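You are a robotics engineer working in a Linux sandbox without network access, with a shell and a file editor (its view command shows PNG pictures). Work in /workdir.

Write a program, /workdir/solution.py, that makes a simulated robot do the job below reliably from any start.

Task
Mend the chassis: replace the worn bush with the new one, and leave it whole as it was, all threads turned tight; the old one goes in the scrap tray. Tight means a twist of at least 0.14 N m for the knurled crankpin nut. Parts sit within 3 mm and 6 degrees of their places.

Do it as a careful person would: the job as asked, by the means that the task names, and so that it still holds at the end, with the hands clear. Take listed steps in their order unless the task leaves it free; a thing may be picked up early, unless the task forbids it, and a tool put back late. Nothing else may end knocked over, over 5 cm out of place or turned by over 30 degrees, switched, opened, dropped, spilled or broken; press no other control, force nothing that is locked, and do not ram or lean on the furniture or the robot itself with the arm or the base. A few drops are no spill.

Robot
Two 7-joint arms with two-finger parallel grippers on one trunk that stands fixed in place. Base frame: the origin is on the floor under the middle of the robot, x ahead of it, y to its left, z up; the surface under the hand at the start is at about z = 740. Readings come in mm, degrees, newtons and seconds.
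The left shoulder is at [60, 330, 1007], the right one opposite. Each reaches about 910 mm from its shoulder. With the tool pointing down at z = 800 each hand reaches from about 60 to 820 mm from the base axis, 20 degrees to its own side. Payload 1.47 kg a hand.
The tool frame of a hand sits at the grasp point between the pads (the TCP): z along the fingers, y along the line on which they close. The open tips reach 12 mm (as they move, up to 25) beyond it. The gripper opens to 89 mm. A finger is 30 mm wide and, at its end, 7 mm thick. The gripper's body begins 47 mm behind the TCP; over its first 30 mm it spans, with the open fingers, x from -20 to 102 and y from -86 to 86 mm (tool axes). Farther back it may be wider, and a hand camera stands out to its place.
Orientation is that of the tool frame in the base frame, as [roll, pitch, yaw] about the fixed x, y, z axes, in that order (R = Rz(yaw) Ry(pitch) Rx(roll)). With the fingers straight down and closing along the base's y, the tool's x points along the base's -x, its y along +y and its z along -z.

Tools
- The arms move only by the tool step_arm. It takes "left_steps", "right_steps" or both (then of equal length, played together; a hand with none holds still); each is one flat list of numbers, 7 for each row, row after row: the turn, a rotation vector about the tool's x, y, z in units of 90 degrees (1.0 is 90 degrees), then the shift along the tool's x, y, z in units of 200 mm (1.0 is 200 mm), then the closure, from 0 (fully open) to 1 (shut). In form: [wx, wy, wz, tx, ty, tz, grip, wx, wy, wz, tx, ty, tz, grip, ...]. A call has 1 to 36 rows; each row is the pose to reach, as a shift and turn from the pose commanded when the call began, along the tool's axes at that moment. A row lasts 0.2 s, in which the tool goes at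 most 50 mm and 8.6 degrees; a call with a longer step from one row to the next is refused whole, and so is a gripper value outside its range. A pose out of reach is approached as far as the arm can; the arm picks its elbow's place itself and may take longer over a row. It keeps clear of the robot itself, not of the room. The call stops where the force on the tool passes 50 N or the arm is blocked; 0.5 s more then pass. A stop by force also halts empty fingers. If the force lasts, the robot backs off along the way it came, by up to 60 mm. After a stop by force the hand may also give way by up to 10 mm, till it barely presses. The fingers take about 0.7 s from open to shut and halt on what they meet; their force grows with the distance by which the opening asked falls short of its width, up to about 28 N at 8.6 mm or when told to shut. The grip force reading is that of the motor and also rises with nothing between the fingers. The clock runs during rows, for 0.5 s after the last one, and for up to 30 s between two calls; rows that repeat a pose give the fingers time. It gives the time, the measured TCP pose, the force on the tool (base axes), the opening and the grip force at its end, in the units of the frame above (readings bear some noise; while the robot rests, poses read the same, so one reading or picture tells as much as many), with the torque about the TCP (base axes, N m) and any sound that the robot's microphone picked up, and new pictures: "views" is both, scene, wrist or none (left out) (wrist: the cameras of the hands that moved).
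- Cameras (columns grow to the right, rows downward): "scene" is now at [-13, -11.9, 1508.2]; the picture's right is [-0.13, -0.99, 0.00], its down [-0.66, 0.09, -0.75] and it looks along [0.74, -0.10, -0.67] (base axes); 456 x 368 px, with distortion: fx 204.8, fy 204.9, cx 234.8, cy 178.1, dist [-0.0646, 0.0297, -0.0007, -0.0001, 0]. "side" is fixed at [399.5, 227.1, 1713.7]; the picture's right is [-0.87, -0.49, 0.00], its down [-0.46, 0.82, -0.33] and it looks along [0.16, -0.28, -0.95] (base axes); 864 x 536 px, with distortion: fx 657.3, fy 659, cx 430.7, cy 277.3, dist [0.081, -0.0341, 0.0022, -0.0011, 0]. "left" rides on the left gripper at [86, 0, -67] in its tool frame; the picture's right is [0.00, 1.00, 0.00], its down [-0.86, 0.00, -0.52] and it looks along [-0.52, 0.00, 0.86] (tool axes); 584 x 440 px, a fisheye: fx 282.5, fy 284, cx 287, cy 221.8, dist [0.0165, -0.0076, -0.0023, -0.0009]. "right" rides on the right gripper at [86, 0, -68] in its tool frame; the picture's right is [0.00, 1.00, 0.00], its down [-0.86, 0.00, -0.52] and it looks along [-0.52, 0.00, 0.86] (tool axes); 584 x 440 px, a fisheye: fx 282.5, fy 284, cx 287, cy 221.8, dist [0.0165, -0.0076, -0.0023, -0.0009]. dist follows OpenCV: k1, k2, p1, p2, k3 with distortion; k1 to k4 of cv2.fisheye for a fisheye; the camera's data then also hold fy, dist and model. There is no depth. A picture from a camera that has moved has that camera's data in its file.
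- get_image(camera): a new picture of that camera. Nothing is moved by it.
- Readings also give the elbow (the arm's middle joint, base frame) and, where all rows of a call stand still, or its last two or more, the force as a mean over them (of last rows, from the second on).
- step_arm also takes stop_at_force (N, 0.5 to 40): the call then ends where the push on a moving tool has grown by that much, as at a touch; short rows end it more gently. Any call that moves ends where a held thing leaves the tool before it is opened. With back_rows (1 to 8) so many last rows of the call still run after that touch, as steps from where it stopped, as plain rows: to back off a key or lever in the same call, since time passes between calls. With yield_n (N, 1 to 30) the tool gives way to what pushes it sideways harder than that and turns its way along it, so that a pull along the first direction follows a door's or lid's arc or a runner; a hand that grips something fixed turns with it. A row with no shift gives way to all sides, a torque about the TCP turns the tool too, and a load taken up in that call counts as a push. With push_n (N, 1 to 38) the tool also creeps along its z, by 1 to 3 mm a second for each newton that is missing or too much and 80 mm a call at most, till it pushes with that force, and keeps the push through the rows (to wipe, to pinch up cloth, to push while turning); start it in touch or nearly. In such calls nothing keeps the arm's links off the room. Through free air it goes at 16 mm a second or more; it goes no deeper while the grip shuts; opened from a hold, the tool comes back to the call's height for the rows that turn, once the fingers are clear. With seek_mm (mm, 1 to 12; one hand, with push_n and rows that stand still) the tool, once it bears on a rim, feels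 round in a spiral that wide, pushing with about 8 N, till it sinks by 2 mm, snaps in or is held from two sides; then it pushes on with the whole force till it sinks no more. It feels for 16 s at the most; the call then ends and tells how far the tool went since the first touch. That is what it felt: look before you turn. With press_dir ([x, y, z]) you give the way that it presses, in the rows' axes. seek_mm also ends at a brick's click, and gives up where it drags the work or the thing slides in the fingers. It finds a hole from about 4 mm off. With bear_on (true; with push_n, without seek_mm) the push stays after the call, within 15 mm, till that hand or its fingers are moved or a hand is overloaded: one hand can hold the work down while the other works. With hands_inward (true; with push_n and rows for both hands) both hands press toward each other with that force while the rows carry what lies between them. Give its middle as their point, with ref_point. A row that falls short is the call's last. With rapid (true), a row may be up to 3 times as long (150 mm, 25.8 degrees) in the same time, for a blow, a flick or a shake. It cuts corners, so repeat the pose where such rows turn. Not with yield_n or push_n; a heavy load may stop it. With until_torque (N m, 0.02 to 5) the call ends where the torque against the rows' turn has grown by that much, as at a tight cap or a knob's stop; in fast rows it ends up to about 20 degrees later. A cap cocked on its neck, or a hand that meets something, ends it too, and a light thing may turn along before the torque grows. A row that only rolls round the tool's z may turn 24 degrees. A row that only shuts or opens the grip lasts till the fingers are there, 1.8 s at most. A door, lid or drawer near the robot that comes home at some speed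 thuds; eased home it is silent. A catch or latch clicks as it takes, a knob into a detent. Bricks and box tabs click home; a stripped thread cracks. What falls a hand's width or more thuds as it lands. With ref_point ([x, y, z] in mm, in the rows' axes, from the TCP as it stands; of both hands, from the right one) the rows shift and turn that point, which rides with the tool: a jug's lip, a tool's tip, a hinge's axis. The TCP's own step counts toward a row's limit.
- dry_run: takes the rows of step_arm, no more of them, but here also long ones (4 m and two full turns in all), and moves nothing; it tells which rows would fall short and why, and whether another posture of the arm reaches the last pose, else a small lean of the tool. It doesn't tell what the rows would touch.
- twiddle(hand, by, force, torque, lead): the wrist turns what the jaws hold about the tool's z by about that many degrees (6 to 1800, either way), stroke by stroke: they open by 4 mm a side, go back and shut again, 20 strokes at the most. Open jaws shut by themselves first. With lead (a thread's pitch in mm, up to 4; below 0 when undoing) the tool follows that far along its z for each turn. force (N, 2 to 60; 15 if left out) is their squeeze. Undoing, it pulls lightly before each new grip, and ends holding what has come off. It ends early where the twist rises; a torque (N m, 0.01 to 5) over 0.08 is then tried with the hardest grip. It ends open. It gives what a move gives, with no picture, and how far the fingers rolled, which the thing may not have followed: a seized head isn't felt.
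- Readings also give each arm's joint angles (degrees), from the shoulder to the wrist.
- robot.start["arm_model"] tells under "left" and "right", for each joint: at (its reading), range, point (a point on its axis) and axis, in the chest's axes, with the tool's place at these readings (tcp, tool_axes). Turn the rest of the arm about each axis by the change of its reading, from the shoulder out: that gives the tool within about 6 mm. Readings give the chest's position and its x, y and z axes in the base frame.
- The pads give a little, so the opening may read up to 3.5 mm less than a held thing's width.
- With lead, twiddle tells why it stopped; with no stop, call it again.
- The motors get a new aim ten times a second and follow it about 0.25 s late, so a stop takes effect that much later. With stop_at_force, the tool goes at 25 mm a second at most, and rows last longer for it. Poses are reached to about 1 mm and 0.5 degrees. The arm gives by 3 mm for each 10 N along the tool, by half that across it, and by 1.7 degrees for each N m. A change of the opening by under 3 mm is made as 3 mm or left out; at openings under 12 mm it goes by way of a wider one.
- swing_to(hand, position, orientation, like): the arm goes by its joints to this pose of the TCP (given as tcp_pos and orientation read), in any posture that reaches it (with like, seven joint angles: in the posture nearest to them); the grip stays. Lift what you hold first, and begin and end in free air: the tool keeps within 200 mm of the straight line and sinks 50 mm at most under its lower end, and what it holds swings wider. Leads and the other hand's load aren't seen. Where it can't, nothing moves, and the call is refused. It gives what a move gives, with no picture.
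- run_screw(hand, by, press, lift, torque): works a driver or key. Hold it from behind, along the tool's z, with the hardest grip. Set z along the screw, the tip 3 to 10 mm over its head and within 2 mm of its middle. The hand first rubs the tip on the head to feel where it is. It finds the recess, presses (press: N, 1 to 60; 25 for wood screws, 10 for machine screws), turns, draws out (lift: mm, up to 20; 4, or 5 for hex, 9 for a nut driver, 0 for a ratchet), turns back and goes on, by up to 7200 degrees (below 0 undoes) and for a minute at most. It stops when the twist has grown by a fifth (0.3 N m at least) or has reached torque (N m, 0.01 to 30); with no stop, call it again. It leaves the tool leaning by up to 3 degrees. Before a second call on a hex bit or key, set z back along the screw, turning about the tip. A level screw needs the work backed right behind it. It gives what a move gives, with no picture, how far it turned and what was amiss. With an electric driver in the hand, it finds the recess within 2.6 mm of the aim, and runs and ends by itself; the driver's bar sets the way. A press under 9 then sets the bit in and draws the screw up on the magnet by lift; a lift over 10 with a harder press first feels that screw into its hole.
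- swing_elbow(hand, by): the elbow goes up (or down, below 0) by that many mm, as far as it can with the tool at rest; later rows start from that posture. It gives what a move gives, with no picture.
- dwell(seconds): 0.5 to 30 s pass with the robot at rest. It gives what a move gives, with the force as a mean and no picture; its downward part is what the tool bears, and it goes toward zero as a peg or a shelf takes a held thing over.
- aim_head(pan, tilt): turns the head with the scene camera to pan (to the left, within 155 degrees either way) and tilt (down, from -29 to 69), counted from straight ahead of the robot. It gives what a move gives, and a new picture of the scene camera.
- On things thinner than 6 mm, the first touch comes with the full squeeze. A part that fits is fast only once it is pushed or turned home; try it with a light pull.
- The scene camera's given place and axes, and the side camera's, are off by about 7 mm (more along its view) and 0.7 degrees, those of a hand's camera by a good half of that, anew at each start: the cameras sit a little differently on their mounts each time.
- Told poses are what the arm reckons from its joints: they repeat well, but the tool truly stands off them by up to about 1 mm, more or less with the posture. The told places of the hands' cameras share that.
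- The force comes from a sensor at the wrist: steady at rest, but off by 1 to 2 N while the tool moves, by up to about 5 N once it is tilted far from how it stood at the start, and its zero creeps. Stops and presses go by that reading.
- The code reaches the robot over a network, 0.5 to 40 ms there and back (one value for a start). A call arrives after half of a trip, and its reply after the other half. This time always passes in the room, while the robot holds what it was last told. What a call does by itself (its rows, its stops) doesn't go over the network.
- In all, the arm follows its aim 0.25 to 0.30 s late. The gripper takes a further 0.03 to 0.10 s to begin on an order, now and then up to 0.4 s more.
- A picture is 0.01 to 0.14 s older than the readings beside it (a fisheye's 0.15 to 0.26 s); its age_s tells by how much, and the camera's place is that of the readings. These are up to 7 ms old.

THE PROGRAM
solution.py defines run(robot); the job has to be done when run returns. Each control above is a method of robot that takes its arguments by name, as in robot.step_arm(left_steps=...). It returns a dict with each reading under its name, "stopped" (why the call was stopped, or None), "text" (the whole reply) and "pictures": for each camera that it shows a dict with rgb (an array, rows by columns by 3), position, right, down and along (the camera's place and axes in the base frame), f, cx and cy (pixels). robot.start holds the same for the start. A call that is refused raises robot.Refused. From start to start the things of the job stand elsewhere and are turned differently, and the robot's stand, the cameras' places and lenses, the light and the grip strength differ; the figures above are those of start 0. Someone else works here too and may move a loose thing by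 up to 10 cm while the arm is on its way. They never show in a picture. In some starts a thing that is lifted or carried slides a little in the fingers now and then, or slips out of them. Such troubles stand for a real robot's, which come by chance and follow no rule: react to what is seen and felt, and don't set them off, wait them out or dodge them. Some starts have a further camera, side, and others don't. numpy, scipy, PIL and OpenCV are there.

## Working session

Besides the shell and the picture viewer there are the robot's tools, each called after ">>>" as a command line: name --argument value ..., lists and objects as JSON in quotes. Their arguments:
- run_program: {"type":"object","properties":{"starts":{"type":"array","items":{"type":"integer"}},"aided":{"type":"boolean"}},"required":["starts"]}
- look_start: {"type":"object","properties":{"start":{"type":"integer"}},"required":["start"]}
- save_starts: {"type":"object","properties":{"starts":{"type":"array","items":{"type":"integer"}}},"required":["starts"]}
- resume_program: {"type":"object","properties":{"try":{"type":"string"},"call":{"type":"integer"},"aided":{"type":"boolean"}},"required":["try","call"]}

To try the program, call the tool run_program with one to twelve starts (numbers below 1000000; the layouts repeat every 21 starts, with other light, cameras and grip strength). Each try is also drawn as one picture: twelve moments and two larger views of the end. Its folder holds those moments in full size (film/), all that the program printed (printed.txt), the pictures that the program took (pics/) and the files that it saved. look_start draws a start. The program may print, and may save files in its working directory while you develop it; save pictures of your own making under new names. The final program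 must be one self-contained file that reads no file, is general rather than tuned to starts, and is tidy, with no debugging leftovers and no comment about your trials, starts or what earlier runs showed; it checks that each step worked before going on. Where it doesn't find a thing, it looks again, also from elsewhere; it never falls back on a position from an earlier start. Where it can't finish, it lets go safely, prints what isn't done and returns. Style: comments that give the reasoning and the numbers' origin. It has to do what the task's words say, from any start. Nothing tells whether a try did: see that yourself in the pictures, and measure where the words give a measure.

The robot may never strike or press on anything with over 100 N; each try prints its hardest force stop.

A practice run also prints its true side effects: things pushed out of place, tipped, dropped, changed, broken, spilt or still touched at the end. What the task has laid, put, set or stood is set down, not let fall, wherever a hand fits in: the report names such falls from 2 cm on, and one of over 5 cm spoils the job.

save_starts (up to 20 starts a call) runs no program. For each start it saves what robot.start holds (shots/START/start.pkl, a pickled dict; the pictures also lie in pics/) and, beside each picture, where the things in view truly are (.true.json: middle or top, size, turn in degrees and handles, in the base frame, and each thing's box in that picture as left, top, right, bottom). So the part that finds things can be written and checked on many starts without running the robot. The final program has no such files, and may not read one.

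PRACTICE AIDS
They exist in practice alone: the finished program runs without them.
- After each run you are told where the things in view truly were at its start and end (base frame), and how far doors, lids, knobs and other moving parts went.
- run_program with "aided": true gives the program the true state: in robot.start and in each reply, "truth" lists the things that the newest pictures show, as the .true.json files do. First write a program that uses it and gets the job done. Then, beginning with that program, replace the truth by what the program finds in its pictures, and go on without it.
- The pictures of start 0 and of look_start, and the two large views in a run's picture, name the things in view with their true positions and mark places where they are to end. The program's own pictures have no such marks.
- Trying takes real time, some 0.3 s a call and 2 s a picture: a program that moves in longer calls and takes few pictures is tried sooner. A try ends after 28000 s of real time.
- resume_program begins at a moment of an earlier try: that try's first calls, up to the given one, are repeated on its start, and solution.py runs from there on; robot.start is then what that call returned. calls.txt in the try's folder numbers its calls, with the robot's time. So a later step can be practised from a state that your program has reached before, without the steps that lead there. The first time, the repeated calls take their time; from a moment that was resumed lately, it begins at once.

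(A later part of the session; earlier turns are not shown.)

```bash
cd /workdir && ls && cat build.sh && wc -l src/*.py solution.py && cat src/a_head.py src/b_view.py
```

```text
__pycache__
build.sh
crop.py
debug.py
dev.py
e1.py
e2.py
e3.py
e4.py
e5.py
e6.py
e7.py
e8.py
e9.py
final.py
k1.py
lg.sh
lib.py
lk.py
mk.sh
pics
runs
sheet.py
shots
slips.sh
solution.py
src
src_old
src_v1
src_v2
start0
summ.py
t1.py
t10.py
t11.py
t12.py
t13.py
t14.py
t2.py
t3.py
t4.py
t5.py
t6.py
t7.py
t8.py
t9.py
vis0.py
x1.py
x2.py
x3.py
x4.py
x5.py
#!/bin/bash
cd /workdir; cat src/[a-z]_*.py > final.py
if [ "$1" = final ]; then cp final.py solution.py; else cat final.py debug.py $1 > solution.py; fi
python -m py_compile solution.py && wc -l final.py
    87 src/a_head.py
   268 src/b_view.py
   132 src/c_things.py
   226 src/d_arm.py
   609 src/e_job.py
  1372 solution.py
  2694 total
"""Mend the chassis: swap the worn crankpin bush for the new one.

The work follows the leaflet, first backwards and then forwards: both nuts off,
rod off, worn bush off and into the scrap tray, new bush on, rod on, both nuts
on and tight.  Lengths are in mm, angles in degrees, all in the base frame.

The fits catch a part that is at most 1.5 mm off, and the hand cameras are
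mounted some 4 mm off, so each hand first calibrates its camera on the chassis.
Every loose part is looked for afresh just before it is taken, and is measured
in the fingers just before it is fitted, since it may have been moved or have
slid.
"""
import itertools
import math
from collections import namedtuple

import cv2
import numpy as np
from scipy.optimize import least_squares
from scipy.spatial.transform import Rotation

# The kit's sizes, measured in close views and by touch.  Heights count from the
# table's top, which the task gives.
TABLE = 740.0
WHEEL_TOP = TABLE + 53.0        # the wheels' faces
HUB_TOP = TABLE + 61.4
SEAT = TABLE + 61.0             # the crank boss, on which a bush rests
ROD_SEAT = TABLE + 65.0         # a bush's flange, on which the rod rests
SHOULDER = TABLE + 76.5         # the crankpin's end, against which a nut tightens
THREAD_TOP = TABLE + 84.0       # here an undone nut rests; the stud is plain above
STUD_TOP = TABLE + 88.5         # flush with a tight nut's top
TRAY_FLOOR = TABLE + 4.0
WHEELBASE = 200.0               # also the distance between the rod's eyes
THROW = 36.0                    # from a wheel's hub to its crankpin
GREEN_RADIUS = 65.4             # the painted centre of a wheel
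PITCH = 1.25                    # an M8 thread
FAR = 999.0                     # the gap to a thing that is not in the way at all

# With the TCP at this height a held part clears the studs by 15 mm.
CARRY = STUD_TOP + 46.5
# The task asks for 0.14 N m, and the torque reading scatters by about 0.02.
TIGHT, TIGHT_ENOUGH = 0.22, 0.17


class Trouble(Exception):
    """A step did not work; the message says what was seen or felt."""


def wrap(angle):
    return (angle + 180.0) % 360.0 - 180.0


def heading(vector):
    return math.degrees(math.atan2(vector[1], vector[0]))


def unit(angle):
    return np.array([math.cos(math.radians(angle)), math.sin(math.radians(angle))])


def at(xy, z):
    return np.array([xy[0], xy[1], z], float)


def turned(angle):
    return Rotation.from_euler("z", angle, degrees=True).as_matrix()


def length(vectors):
    return np.linalg.norm(vectors, axis=-1)


def ramp(values, zero, one):
    return np.clip((values - zero) / (one - zero), 0.0, 1.0)


def grid(centre, half, step, z):
    """Points on a level plane, indexed [x, y]."""
    xs, ys = (c + np.arange(-round(h / step), round(h / step) + 1) * step
              for c, h in zip(centre, np.broadcast_to(half, 2)))
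    return np.stack(np.broadcast_arrays(xs[:, None], ys[None, :], float(z)), -1)


def tip_reach(opening):
    """How far the fingertips reach beyond the TCP, as felt on the table."""
    return float(np.interp(opening, [26, 34, 44, 60, 88.7], [25.0, 24.5, 23.7, 21.0, 12.0]))

# ---------------------------------------------------------------- pictures

class View:
    """A picture with its camera's geometry.

    mount is the camera's offset from its told pose (shift and rotation vector,
    camera axes).  hand is the TCP's position, axes and opening for a hand
    camera, so that what the gripper hides can be left out.
    """

    def __init__(self, picture, mount=np.zeros(6), hand=None):
        self.picture, self.hand = picture, hand
        self.remount(mount)
        rgb = cv2.GaussianBlur(picture["rgb"].astype(np.float32), (0, 0), 0.7)
        # Colours are taken relative to the bare table, which fills most of the
        # space before the robot; this removes the colour cast and the exposure.
        bare = grid((430.0, 50.0), (180.0, 400.0), 12.0, TABLE).reshape(-1, 3)
        seen = self.sample(rgb, self.project(bare))[self.shows(bare)]
        if len(seen) < 30:
            seen = rgb.reshape(-1, 3)
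        self.colour = rgb / np.maximum(np.median(seen, axis=0), 20.0).astype(np.float32)
        self.slopes = {}

    def remount(self, mount):
        told = np.array([self.picture[name] for name in ("right", "down", "along")], float)
        self.eye = np.array(self.picture["position"], float) + mount[:3] @ told
        self.axes = Rotation.from_rotvec(mount[3:], degrees=True).as_matrix().T @ told

    def project(self, points):
        """Pixels (column, row) of points, by OpenCV's two lens models."""
        lens = self.picture
        x, y, z = np.moveaxis((points - self.eye) @ self.axes.T, -1, 0)
        k = lens.get("dist", np.zeros(5))
        if lens.get("model") == "fisheye":
            r = np.hypot(x, y) + 1e-9
            t = np.arctan2(r, z)
            scale = t * np.polyval([k[3], k[2], k[1], k[0], 1.0], t * t) / r
            u, v = x * scale, y * scale
        else:
            x, y = x / np.maximum(z, 1.0), y / np.maximum(z, 1.0)
            r2 = np.minimum(x * x + y * y, 4.0)
            scale = np.polyval([k[4], k[1], k[0], 1.0], r2)
            u = x * scale + 2 * k[2] * x * y + k[3] * (r2 + 2 * x * x)
            v = y * scale + 2 * k[3] * x * y + k[2] * (r2 + 2 * y * y)
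        return np.stack([lens["cx"] + lens["f"] * u,
                         lens["cy"] + lens.get("fy", lens["f"]) * v], -1)

    @staticmethod
    def sample(image, pixels):
        table = np.clip(pixels, -9, 9999).astype(np.float32)
        table = table.reshape(-1, pixels.shape[-2], 2)
        values = cv2.remap(image, table, None, cv2.INTER_LINEAR)
        return values.reshape(pixels.shape[:-1] + image.shape[2:])

    def shows(self, points):
        """Which points lie in the picture, and not behind the camera's own gripper."""
        rows, columns = self.picture["rgb"].shape[:2]
        u, v = np.moveaxis(self.project(points), -1, 0)
        rays = points - self.eye
        # The fisheyes' image circle ends about 60 degrees off their axis.
        inside = ((u > 2) & (u < columns - 3) & (v > 2) & (v < rows - 3)
                  & (rays @ self.axes[2] > 0.52 * length(rays)))
        if self.hand is None:
            return inside
        # The fingers stand in a slab 16 mm to each side of the tool's y-z plane.
        # A ray gets through beyond the tips, between the pads below the palm, or
        # outside the fingers, which thicken into their links.
        tcp, axes, opening = self.hand
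        eye, rays = (self.eye - tcp) @ axes, rays @ axes
        run = np.maximum(-rays[..., 0], 1e-6)
        enters, leaves = (eye[0] - 16.0) / run, np.minimum((eye[0] + 16.0) / run, 1.0)
        depth = eye[2] + enters * rays[..., 2]
        behind = tip_reach(opening) - depth
        between = (np.abs(eye[1] + leaves * rays[..., 1]) < opening / 2) & (depth > -36.0)
        thickness = np.interp(behind, [0, 30, 40, 60], [10, 14, 26, 80])
        outside = np.abs(eye[1] + enters * rays[..., 1]) > opening / 2 + thickness
        return inside & ((enters > 1) | (behind < -1.0) | between | (outside & (behind < 60.0)))

    def slope(self, channel):
        """Column and row derivatives, side by side, of what shows an edge best."""
        if channel not in self.slopes:
            r, g, b = np.moveaxis(self.colour, -1, 0)
            # Steel and table are often equally bright, so hue counts threefold.
            layers = {"green": [3 * (g - r)], "light": [g],
                      "any": [np.sqrt(g + 0.02) * 1.6, 3 * (b - g) / np.sqrt(g + 0.3)]}[channel]
            self.slopes[channel] = np.dstack(
                [cv2.Sobel(layer, cv2.CV_32F, dx, 1 - dx, scale=1 / 8)
                 for dx in (1, 0) for layer in layers])
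        return self.slopes[channel]

    def tint(self, colour, points):
        """How much each point looks like the named material, from 0 to 1."""
        r, g, b = np.moveaxis(self.sample(self.colour, self.project(points)), -1, 0)
        # Shadows leave these two ratios within 0.01 of the table's zero.  Blue
        # is about 0.07 on steel and -0.16 on brass; red is about 0.39 on the
        # tray and -0.26 on the wheels.
        red, blue = (r - g) / (r + g + 0.02), (b - g) / (b + g + 0.02)
        unpainted = ramp(np.abs(red), 0.2, 0.12)
        return self.shows(points) * {
            "steel": ramp(blue, 0.02, 0.045) * unpainted,
            "brass": ramp(blue, -0.04, -0.09) * unpainted,
            "dark": ramp(g, 0.5, 0.33) * unpainted,
            "red": ramp(red, 0.12, 0.25),
            "green": ramp(red, -0.07, -0.15)}[colour]


# ---------------------------------------------------------------- outlines
# An outline is an array of rows (point, tangent) in a part's own frame, whose
# origin is the middle of the part's underside.  Tangents run anticlockwise.

def ring(radius, z, towards=0.0, arc=360.0, x=0.0, spacing=2.0):
    count = max(16, int(math.radians(arc) * radius / spacing))
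    a = np.radians(towards + arc * ((np.arange(count) + 0.5) / count - 0.5))
    return np.stack([x + radius * np.cos(a), radius * np.sin(a), z + 0 * a,
                     -np.sin(a), np.cos(a), 0 * a], -1)


def nut_outline(near):
    """near is the direction of the camera: only that side's lower edge shows."""
    return np.vstack([ring(12.7, 11.8, near + 180, 200), ring(12.5, 12.0, near, 140, spacing=4),
                      ring(13.0, 0.5, near, 160), ring(4.2, 12.0, spacing=1.0)])


def nut_on_rim_outline(near):
    """Its axis is its own x; the near face shows whole, the far one its upper edge."""
    x = math.copysign(5.8, unit(near)[0])
    faces = np.vstack([ring(12.7, x), ring(4.2, x), ring(12.7, -x, 90.0, 180.0)])
    return faces[:, [2, 0, 1, 5, 3, 4]] + [0.0, 0.0, 13.0, 0.0, 0.0, 0.0]


def bush_outline(near):
    return np.vstack([ring(21.8, 3.8, near + 180, 200), ring(22.0, 0.3, near, 160),
                      ring(9.8, 13.8, near + 180, 180), ring(7.6, 13.8, spacing=1.5)])


def bush_over_outline(near):
    return np.vstack([ring(21.8, 13.8, near + 180, 200), ring(22.0, 10.3, near, 160),
                      ring(7.6, 13.8, spacing=1.5)])


def rod_outline(_near):
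    x = np.arange(-70.0, 71.0, 7.0)
    sides = [np.stack(np.broadcast_arrays(x, y, 9.8, 1.0, 0.0, 0.0), -1) for y in (-7.9, 7.9)]
    ends = [part for x, outward in ((-100.0, 180.0), (100.0, 0.0))
            for part in (ring(17.9, 9.8, outward, 250, x, 3.0), ring(10.8, 10.0, x=x))]
    return np.vstack(sides + ends)


def edge_scores(view, outline, origins, axes, channel):
    """How well the picture bears out the outline (0 to 1) at each of many poses.

    The first pose tells which points are hidden, and how the edges run.
    """
    points = origins[:, None, :] + outline[:, :3] @ np.swapaxes(axes, 1, 2)
    keep = view.shows(points[0])
    if keep.sum() < 12:
        return np.zeros(len(origins))
    points = points[:, keep]
    pixels = view.project(points)
    along = view.project(points[0] + 0.1 * outline[keep, 3:] @ axes[0].T) - pixels[0]
    tu, tv = (along / (length(along)[:, None] + 1e-9)).T[..., None]
    if channel == "groove":
        # A dark line: brighter a pixel and a half to either side.
        light, aside = view.colour[..., 1].copy(), 1.6 * np.hstack([tv, -tu])
        sides = np.minimum(view.sample(light, pixels + aside), view.sample(light, pixels - aside))
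        strength = (sides - view.sample(light, pixels)) / (sides + 0.2) / 2
    else:
        du, dv = np.split(view.sample(view.slope(channel.strip("-")), pixels), 2, axis=-1)
        inward = du * tv - dv * tu
        if channel == "any":
            # Edges that run across the outline belong to something else.
            strength = length(inward) - 0.7 * length(du * tu + dv * tv)
        else:
            strength = inward[..., 0] * (-1 if channel[0] == "-" else 1)
    # Saturating keeps one glint from outweighing a whole faint edge.
    strength = np.maximum(strength, 0)
    return (strength / (strength + 0.12)).mean(axis=1)


def search(score, guess, spans, steps, rounds=3):
    """The best parameters and their score, on a grid that is refined in rounds."""
    best, spans, steps = (np.array(a, float) for a in (guess, spans, steps))
    for _ in range(rounds):
        ranges = [np.arange(-round(s / d), round(s / d) + 1) * d for s, d in zip(spans, steps)]
        trials = best + np.array(list(itertools.product(*ranges)))
        # Batches bound the memory.  Each is led by the best guess so far.
        scores = np.concatenate([score(np.vstack([best, batch]))[1:]
                                 for batch in np.array_split(trials, len(trials) // 1500 + 1)])
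        best = trials[np.argmax(scores)]
        spans, steps = np.minimum(spans, steps), steps / 3
    return best, float(scores.max())


def fit_level(view, outline, origin, turn, spans, channel="any"):
    """Fit an outline that lies level; returns (origin, turn, score).

    spans bound the shifts along its own three axes, and its turn.
    """
    def place(changes):
        return origin + changes[..., :3] @ turned(turn).T

    def score(changes):
        return edge_scores(view, outline, place(changes), turned(turn + changes[:, 3:]), channel)
    # An edge is two or three pixels wide: about 1 mm in a close view.
    change, best = search(score, np.zeros(4), spans, np.maximum(np.divide(spans, 10.0), 0.7))
    return place(change), turn + change[3], best


def adjust(views, mount, hub, inward):
    """Fit a camera's mount and a wheel's place to its views; returns (mount, hub, pin).

    inward is the heading from this wheel to the other.  The marks are each
    wheel's green disc, its bare hub, and the dark groove around its stud.
    The unknowns are the mount (6), hub (2), inward, and the crank (2).
    """
    shapes = 2 * [(ring(GREEN_RADIUS, 0.0, spacing=4.0), "green"), (ring(11.1, 0.0), "-green"),
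                  (ring(3.85, 0.0, spacing=0.7), "groove")]

    def marks(guess):
        hubs = guess[6:8], guess[6:8] + WHEELBASE * unit(guess[8])
        return [mark for xy in hubs
                for mark in (at(xy, WHEEL_TOP), at(xy, HUB_TOP), at(xy + guess[9:], STUD_TOP))]

    def scores(view, index, centres):
        outline, channel = shapes[index]
        return edge_scores(view, outline, centres, np.tile(np.eye(3), (len(centres), 1, 1)), channel)

    def misses(guess, sightings):
        for view in views:
            view.remount(guess[:6])
        centres = marks(guess)
        return np.array([view.project(centres[index]) - pixel for view, index, pixel in sightings])

    def refine(guess, span, used):
        sightings = []
        for view, index in itertools.product(views, used):
            # A disc's height is left free, as the camera's own may still be off.
            spans = (span, span, span if index % 3 == 0 else 0.0)
            centre, best = search(lambda centres: scores(view, index, centres), marks(guess)[index],
                                  spans, (span / 7, span / 7, span / 4))
            if best > 0.25 and view.shows(centre):
                sightings.append((view, index, view.project(centre)))
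        if len(sightings) < len(views):
            raise Trouble("the wheels do not show in the close views")
        # Weak ties hold the mount near its told pose, and all else near the guess.
        fit = least_squares(lambda trial: np.concatenate([
            misses(trial, sightings).ravel(), trial[:3] / 20, trial[3:6] / 2, (trial - guess)[6:] / 50]),
            guess, loss="soft_l1", f_scale=0.5).x
        # The told poses' error of up to 1 mm alone makes 2.5 pixels in a close view.
        agree = length(misses(fit, sightings)) < 2.5
        return fit, sum(good and index == 2 for good, (_, index, _) in zip(agree, sightings))

    # The large marks come first; then the groove is sought all round the hub.
    guess = np.concatenate([mount, hub, [inward, 0.0, 0.0]])
    for view in views:
        view.remount(mount)
    for span, used in ((18.0, (0, 3)), (5.0, (0, 1, 3, 4))):
        guess, _ = refine(guess, span, used)
    cranks = np.array([(THROW + more) * unit(angle)
                       for angle in range(-180, 180) for more in (-1.5, -0.7, 0.0, 0.7, 1.5)])
    centres = np.column_stack([guess[6:8] + cranks, np.full(len(cranks), STUD_TOP)])
    guess[9:] = cranks[np.argmax(sum(scores(view, 2, centres) for view in views))]
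    for span in (3.0, 1.5):
        guess, grooves = refine(guess, span, range(6))
    if grooves < 4:
        raise Trouble("the views of the crankpin do not agree")
    return guess[:6], guess[6:8], guess[6:8] + guess[9:]
```

```bash
cd /workdir && cat src/c_things.py
```

```text
# ---------------------------------------------------------------- things

class Thing:
    """Something that stands at xy, turned by turn, with its underside at z.

    Its shape is a list of upright boxes with rounded corners, each given as
    (x, half length, half width, rounding, height) in the thing's own frame.
    """

    def __init__(self, name, colour, boxes, xy=None):
        self.name, self.colour = name, colour
        self.xy, self.turn, self.z = xy, 0.0, TABLE
        self.shape(boxes)

    def shape(self, boxes):
        self.boxes = np.array(boxes, float)
        self.height = self.boxes[:, 4].max()
        self.radius = (np.abs(self.boxes[:, 0]) + length(self.boxes[:, 1:3]) + self.boxes[:, 3]).max()
        self.round = not self.boxes[:, :3].any()

    def own_gap(self, points):
        """Level distance of points (own frame) from the boxes as high as they are."""
        gaps = []
        for x, half_length, half_width, rounding, height in self.boxes:
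            beyond = np.abs(points[..., :2] - [x, 0.0]) - [half_length, half_width]
            gap = length(np.maximum(beyond, 0)) + np.minimum(beyond.max(axis=-1), 0) - rounding
            gaps.append(np.where(points[..., 2] <= height, gap, FAR))
        return np.min(gaps, axis=0)

    def gap(self, points):
        return self.own_gap((points - at(self.xy, self.z)) @ turned(self.turn))

    def hides(self, view, points):
        """Which of these points lie within the thing or behind it."""
        rays = view.eye - points
        rises = [np.maximum(z - points[..., 2:], 0) / rays[..., 2:]
                 for z in self.z + np.linspace(0.0, self.height - 1, int(self.height / 8) + 2)]
        return np.min([self.gap(points + rise * rays) for rise in rises], axis=0) < 4.0

    def match(self, points, tint):
        """The best (share, xy, turn) of the thing's plan in a grid of tints.

        share is the part of the plan that has the tint, less that of a band
        around it.  Of two like things the one nearer the last known place wins.
        """
        step = points[1, 0, 0] - points[0, 0, 0]
        plan = grid((0.0, 0.0), self.radius + 12.0, step, 0.0)
        distance = 0.0 if self.xy is None else length(points[..., :2] - self.xy)
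        found = []
        for turn in [0.0] if self.round else self.turn + np.arange(-90.0, 90.0, 4.0):
            gap = self.own_gap(plan @ turned(turn))
            inside, band = gap < 0, (gap > 4) & (gap < 12)
            shares = cv2.filter2D(tint, -1, inside / inside.sum() - band / band.sum(),
                                  borderType=cv2.BORDER_CONSTANT)
            cell = np.unravel_index(np.argmax(shares - distance / 1500.0), shares.shape)
            found.append((float(shares[cell]), points[cell][:2], turn))
        return max(found, key=lambda each: each[0])


WHEELS = [(x, 0, 0, GREEN_RADIUS, 53) for x in (-100, 100)]
# Wheels with their flanges, the frame, and the blocks that it lies on.
CHASSIS = [(-100, 0, 0, 80, 55), (100, 0, 0, 80, 55), (0, 200, 42, 0, 37), (0, 187, 64, 0, 22)]
HUB = [(0, 0, 0, 12, HUB_TOP - TABLE)]
CRANKPIN = [(0, 0, 0, 8, STUD_TOP - TABLE)]
TRAY = [(0, 65, 50, 0, 28)]

# A way in which a part can lie.  width is what the fingers close on.  grasp is
# the TCP's height over its underside: shut fingertips reach 25 mm, and stay 2 mm
# over the table or flange.  flips are the turns that right it, each with the
# hand's tilt and the height of the part's middle, before and after.
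Lie = namedtuple("Lie", "boxes outline width grasp flips")
NUT = Lie([(0, 0, 0, 13, 12)], nut_outline, 26.0, 27.0, [])
BUSH = Lie([(0, 0, 0, 22, 4), (0, 0, 0, 10, 14)], bush_outline, 20.0, 31.0, [])
ROD = Lie([(0, 100, 8, 0, 10), (-100, 0, 0, 18, 10), (100, 0, 0, 18, 10)], rod_outline, 16.0, 27.0, [])
# A part topples by itself once its middle has passed over its edge: a nut after
# 65 degrees from its face or 25 from its rim, an upturned bush after 99.  The
# camera's side of the hand can be lowered by 33 degrees before it nears the table.
NUT_ON_RIM = Lie([(0, 0, 0, 13, 26)], nut_on_rim_outline, 26.0, 30.0, [((25, -30), (13, 12))])
NUT_OVER = NUT._replace(flips=[((10, -70), (6, 13.8)), *NUT_ON_RIM.flips])
BUSH_OVER = Lie([(0, 0, 0, 22, 14)], bush_over_outline, 44.0, 27.0, [((33, -72), (12, 22))])


class Part(Thing):
    """A thing that the hands move.

    home and seat are its place and height on the chassis.  lies are the ways in
    which it can be seen to lie, the upright one first.
    """

    def __init__(self, name, colour, seat, *lies):
        super().__init__(name, colour, lies[0].boxes)
        self.seat, self.lies, self.lie = seat, lies, lies[0]
        self.home, self.home_turn, self.arm = None, 0.0, None
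        # unsure: its place or lie is in doubt.  missed: the fingers failed to take it.
        self.on_pin = self.unsure = self.missed = False

    def lay(self, lie):
        self.lie = lie
        self.shape(lie.boxes)

    def settle(self, z=None):
        """Note that the part is on its pin: on its seat, or at this height."""
        self.xy, self.turn, self.z, self.on_pin = self.home, self.home_turn, z or self.seat, True

    def lose(self):
        """Note that the part has fallen, so that its place and lie are unsure."""
        self.z, self.on_pin, self.unsure = TABLE, False, True
        self.lay(self.lies[0])

    def fit(self, view, spans, rise=0.0, lie=None, turn=None):
        """(origin, turn, score) of the part's outline near its supposed place."""
        turn = self.turn if turn is None else turn
        outline = (lie or self.lie).outline(heading(view.eye[:2] - self.xy) - turn)
        return fit_level(view, outline, at(self.xy, self.z + rise), turn, spans)

    def measure(self, view):
        """Correct xy and turn by the outline; returns its score."""
        origin, self.turn, score = self.fit(view, (8, 8, 0, 0 if self.round else 4))
        self.xy = origin[:2]
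        return score

    def tell_lie(self, views):
        """Take the lie whose outline the pictures bear out best; returns its score."""
        ways = [(lie, turn) for lie in self.lies
                for turn in (range(0, 180, 10) if lie is NUT_ON_RIM else [self.turn])]
        spans = (14, 14, 0, 0 if self.round else 6)
        scores = [np.mean([self.fit(view, spans, 0.0, *way)[2] for view in views]) for way in ways]
        lie, self.turn = ways[np.argmax(scores)]
        self.lay(lie)
        return max(scores)
```

```bash
cd /workdir && cat src/d_arm.py
```

```text
# ---------------------------------------------------------------- arms

def tool_axes(yaw, tilt=0.0):
    return Rotation.from_euler("xyz", [180.0, tilt, yaw + 180.0], degrees=True)


def gripper_points(opening):
    """Points (x, y, height over the TCP) on the gripper's underside at yaw 0.

    The body's size is the task's; the fingers flare from their tips up to it.
    The last points lie on the camera's line of sight to the fingertips.
    """
    fingers = [(x, side * (opening / 2 + flare), z) for x in (-17, 0, 17) for side in (-1, 1)
               for flare, z in ((0, -25), (9, -25), (20, 12), (35, 28))]
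    body = grid((-41.0, 0.0), (61.0, 86.0), 12.2, 44.0).reshape(-1, 3)
    return np.vstack([fingers, body, np.linspace((-25, 0, -22), (-86, 0, 67), 8)])


class Arm:
    """An arm that works with its fingers down.

    Yaw is 0 with the camera toward the robot, and grows anticlockwise as seen
    from above.  It is not wrapped, since the last joint has end stops.  Tilt
    lowers the camera's side.
    """

    FULL_OPENING = 88.7
    CAMERA = np.array([86.0, 0.0, -67.5])       # in the tool frame, from the task

    def __init__(self, robot, name):
        self.robot, self.name, self.reply = robot, name, robot.start
        self.side = 1 if name == "left" else -1
        self.shoulder = np.array([60.0, 330.0 * self.side])
        self.closure, self.mount, self.resting = 0.0, np.zeros(6), False
        # The part in the fingers, the TCP's height over its underside, and its
        # turn relative to the hand.
        self.load, self.grasp, self.skew = None, 0.0, 0.0

    def read(self, what):
        return np.array(self.reply[f"{self.name}_{what}"], float)

    @property
    def tcp(self):
        return self.read("tcp_pos")

    @property
    def axes(self):
        return Rotation.from_euler("xyz", self.read("orientation"), degrees=True).as_matrix()

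    @property
    def opening(self):
        return float(self.read("width"))

    @property
    def yaw(self):
        rough = self.yaw_at(self.tcp, self.read("joint angles")[6] + 180.0)
        return rough + wrap(self.read("orientation")[2] - 180.0 - rough)

    def yaw_at(self, xy, wind=35.0):
        """The yaw at xy with the last joint wound this far from its lower stop.

        The elbow's place shifts that by up to 30 degrees, so 35 to 305 is safe.
        """
        return heading(np.subtract(xy[:2], self.shoulder)) + self.side * wind

    def yaws_along(self, xy, turn):
        """The yaws at xy that close the fingers across this heading, least wound first."""
        wind = 35.0 + self.side * (turn - self.yaw_at(xy)) % 180.0
        return [self.yaw_at(xy, each) for each in (wind, wind + 180.0) if each <= 305.0]

    def spare_reach(self, xy, z=CARRY):
        # By the arm's model the wrist is at most 648 mm from the shoulder, and
        # 247 over and 76 behind the TCP; 20 mm keep the elbow from locking.
        return 56.0 + math.sqrt(648.0 ** 2 - (z - 760.0) ** 2) - length(xy - self.shoulder)

    def toward(self, xy, z):
        """The nearest place to xy that the hand reaches at height z."""
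        return at(xy + min(self.spare_reach(xy, z), 0.0) * unit(heading(xy - self.shoulder)), z)

    def hold(self, part):
        # The pads turn a part square to themselves.
        self.load, self.grasp = part, self.tcp[2] - part.z
        self.skew = 180.0 * round((part.turn - self.yaw) / 180.0)

    def order(self, control, **arguments):
        """Call one of the robot's controls; returns why it stopped, if it did."""
        try:
            self.reply = control(**arguments)
        except self.robot.Refused as refusal:
            raise Trouble(f"a move was refused: {refusal}") from None
        self.resting, part = False, self.load
        if part:
            part.xy, part.z, part.turn = self.tcp[:2], self.tcp[2] - self.grasp, self.yaw + self.skew
            if self.opening < part.lie.width - 6.0:
                self.load = None
                part.lose()
                raise Trouble(f"the {part.name} slipped from the fingers")
        return self.reply["stopped"]

    def play(self, rows, views="none", **options):
        """Run rows of (turn, shift, closure)."""
        steps = [float(value) for turn, shift, closure in rows
                 for value in (*np.divide(turn, 90.0), *np.divide(shift, 200.0), closure)]
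        self.closure = rows[-1][2]
        return self.order(self.robot.step_arm, **{self.name + "_steps": steps}, views=views, **options)

    def still(self, rows=1, **options):
        return self.play([(np.zeros(3), np.zeros(3), self.closure)] * rows, **options)

    def go(self, place, yaw=None, tilt=0.0, point=np.zeros(3)):
        """Move the TCP, or a point that rides with it (tool axes), through free air.

        Rows count from the commanded pose; reckoning them from the measured one
        takes out the arm's standing error.
        """
        yaw = self.yaw if yaw is None else yaw
        # A plain roll may be three times as fast as one on the way.
        if abs(yaw - self.yaw) > 70.0:
            self.roll(yaw - self.yaw + self.yaw_at(self.tcp) - self.yaw_at(place))
        begin = np.array([*(self.tcp + self.axes @ point), self.yaw, self.read("orientation")[1]])
        change = np.array([*place, yaw, tilt]) - begin
        count = max(1, math.ceil(length(change[:3]) / 40.0), math.ceil(length(change[3:]) / 7.5))
        rows = []
        for pose in begin + np.outer(np.arange(1, count + 1) / count, change):
            axes = tool_axes(*pose[3:]).as_matrix()
            rows.append((Rotation.from_matrix(self.axes.T @ axes).as_rotvec(degrees=True),
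                         self.axes.T @ (pose[:3] - axes @ point - self.tcp), self.closure))
        stopped = self.play(rows)
        if stopped or length(self.tcp + self.axes @ point - place) > 8.0:
            raise Trouble(f"the {self.name} hand fell short of {place.round()}: {stopped or 'out of reach'}")

    def rise(self):
        if self.tcp[2] < CARRY - 5.0:
            self.go(at(self.tcp, CARRY))

    def roll_rows(self, turn, rise, closure):
        count = max(1, math.ceil(abs(turn) / 23.0))
        return [((0, 0, -wrap(turn * share)), (0, 0, -rise * share), closure)
                for share in np.arange(1, count + 1) / count]

    def roll(self, turn, rise=0.0, hold=0, **options):
        rows = self.roll_rows(turn, rise, self.closure)
        return self.play(rows + rows[-1:] * hold, **options)

    def roll_range(self):
        """The yaws between which the wrist can roll here, 15 short of its stops."""
        middle = self.yaw - self.side * self.read("joint angles")[6]
        return middle - 160.0, middle + 160.0

    def open(self, opening=FULL_OPENING):
        self.load, self.closure = None, max(1.0 - opening / self.FULL_OPENING, 0.0)
        self.still()

    def shut(self):
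        self.closure = 1.0
        self.still()

    def shut_on(self, part):
        self.shut()
        if abs(self.opening - part.lie.width) > 2.0:
            raise Trouble(f"the fingers closed to {self.opening:.0f} mm on the {part.name}")

    def regrip(self, turn, opening):
        """Let go, roll by turn, and shut again once the wrist has come to rest."""
        closure = 1.0 - opening / self.FULL_OPENING
        rows = self.roll_rows(turn, 0.0, closure)
        self.play([(np.zeros(3), np.zeros(3), closure), *rows, rows[-1], (*rows[-1][:2], 1.0)])

    def feel_to(self, z, force=5.0, step=2.0):
        """Go straight up or down to z; True if something stops the hand first.

        A jolt can trip the stop as well, so only two stops at one height count.
        """
        stopped_at = math.inf
        for _ in range(5):
            shift = self.axes.T @ [0.0, 0.0, z - self.tcp[2]]
            count = min(36, math.ceil(length(shift) / step) + 1)
            if not self.play([(np.zeros(3), shift * share, self.closure)
                              for share in np.arange(1, count + 1) / count], stop_at_force=force):
                return False
            if abs(self.tcp[2] - stopped_at) < 1.0:
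                break
            stopped_at = self.tcp[2]
        return True

    def look(self):
        """A view from the hand at rest; its picture is up to 0.26 s old."""
        self.still(views="wrist")
        # The camera is placed by the TCP's reading, by which the hand is steered.
        picture = dict(self.reply["pictures"][self.name], position=self.tcp + self.axes @ self.CAMERA)
        return View(picture, self.mount, (self.tcp, self.axes, self.opening))

    def gauge(self):
        """Measure how far the load has slid down; returns its level offset from the TCP.

        From the camera a shift toward it looks much like a slide.  Only the rod's
        two eyes tell them apart, and round parts were centred when taken.
        """
        view, part = self.look(), self.load
        origin, _, score = part.fit(view, (0 if part.round else 3, 0, 6, 0), rise=-4.0)
        if score < 0.2:
            raise Trouble(f"the {part.name} has shifted in the fingers")
        part.z, self.grasp = origin[2], self.tcp[2] - origin[2]
        return origin[:2] - self.tcp[:2]

    def retire(self):
        """Go to the arm's own side, out of the other's way, with the elbow up.

        Rows may wind the shoulder up and swing the elbow out toward the wall.  A
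        swing by the joints undoes that; it starts high, as it may sink by 50 mm.
        """
        if self.resting:
            return
        self.rise()
        if self.tcp[2] < 950.0:
            self.go(self.toward(self.tcp[:2], 960.0))
        rest = [570.0, 360.0 * self.side, 1020.0]
        # By the arm's model these joints reach it with the arm in an upright plane.
        stopped = self.order(self.robot.swing_to, hand=self.name, position=rest,
                             orientation=[180.0, 0.0, wrap(self.yaw_at(rest) + 180.0)],
                             like=[0.0, 6.0, 0.0, 100.0, 0.0, 73.0, -145.0])
        if stopped:
            raise Trouble(f"the {self.name} hand fell short of its rest: {stopped}")
        self.resting = True
```

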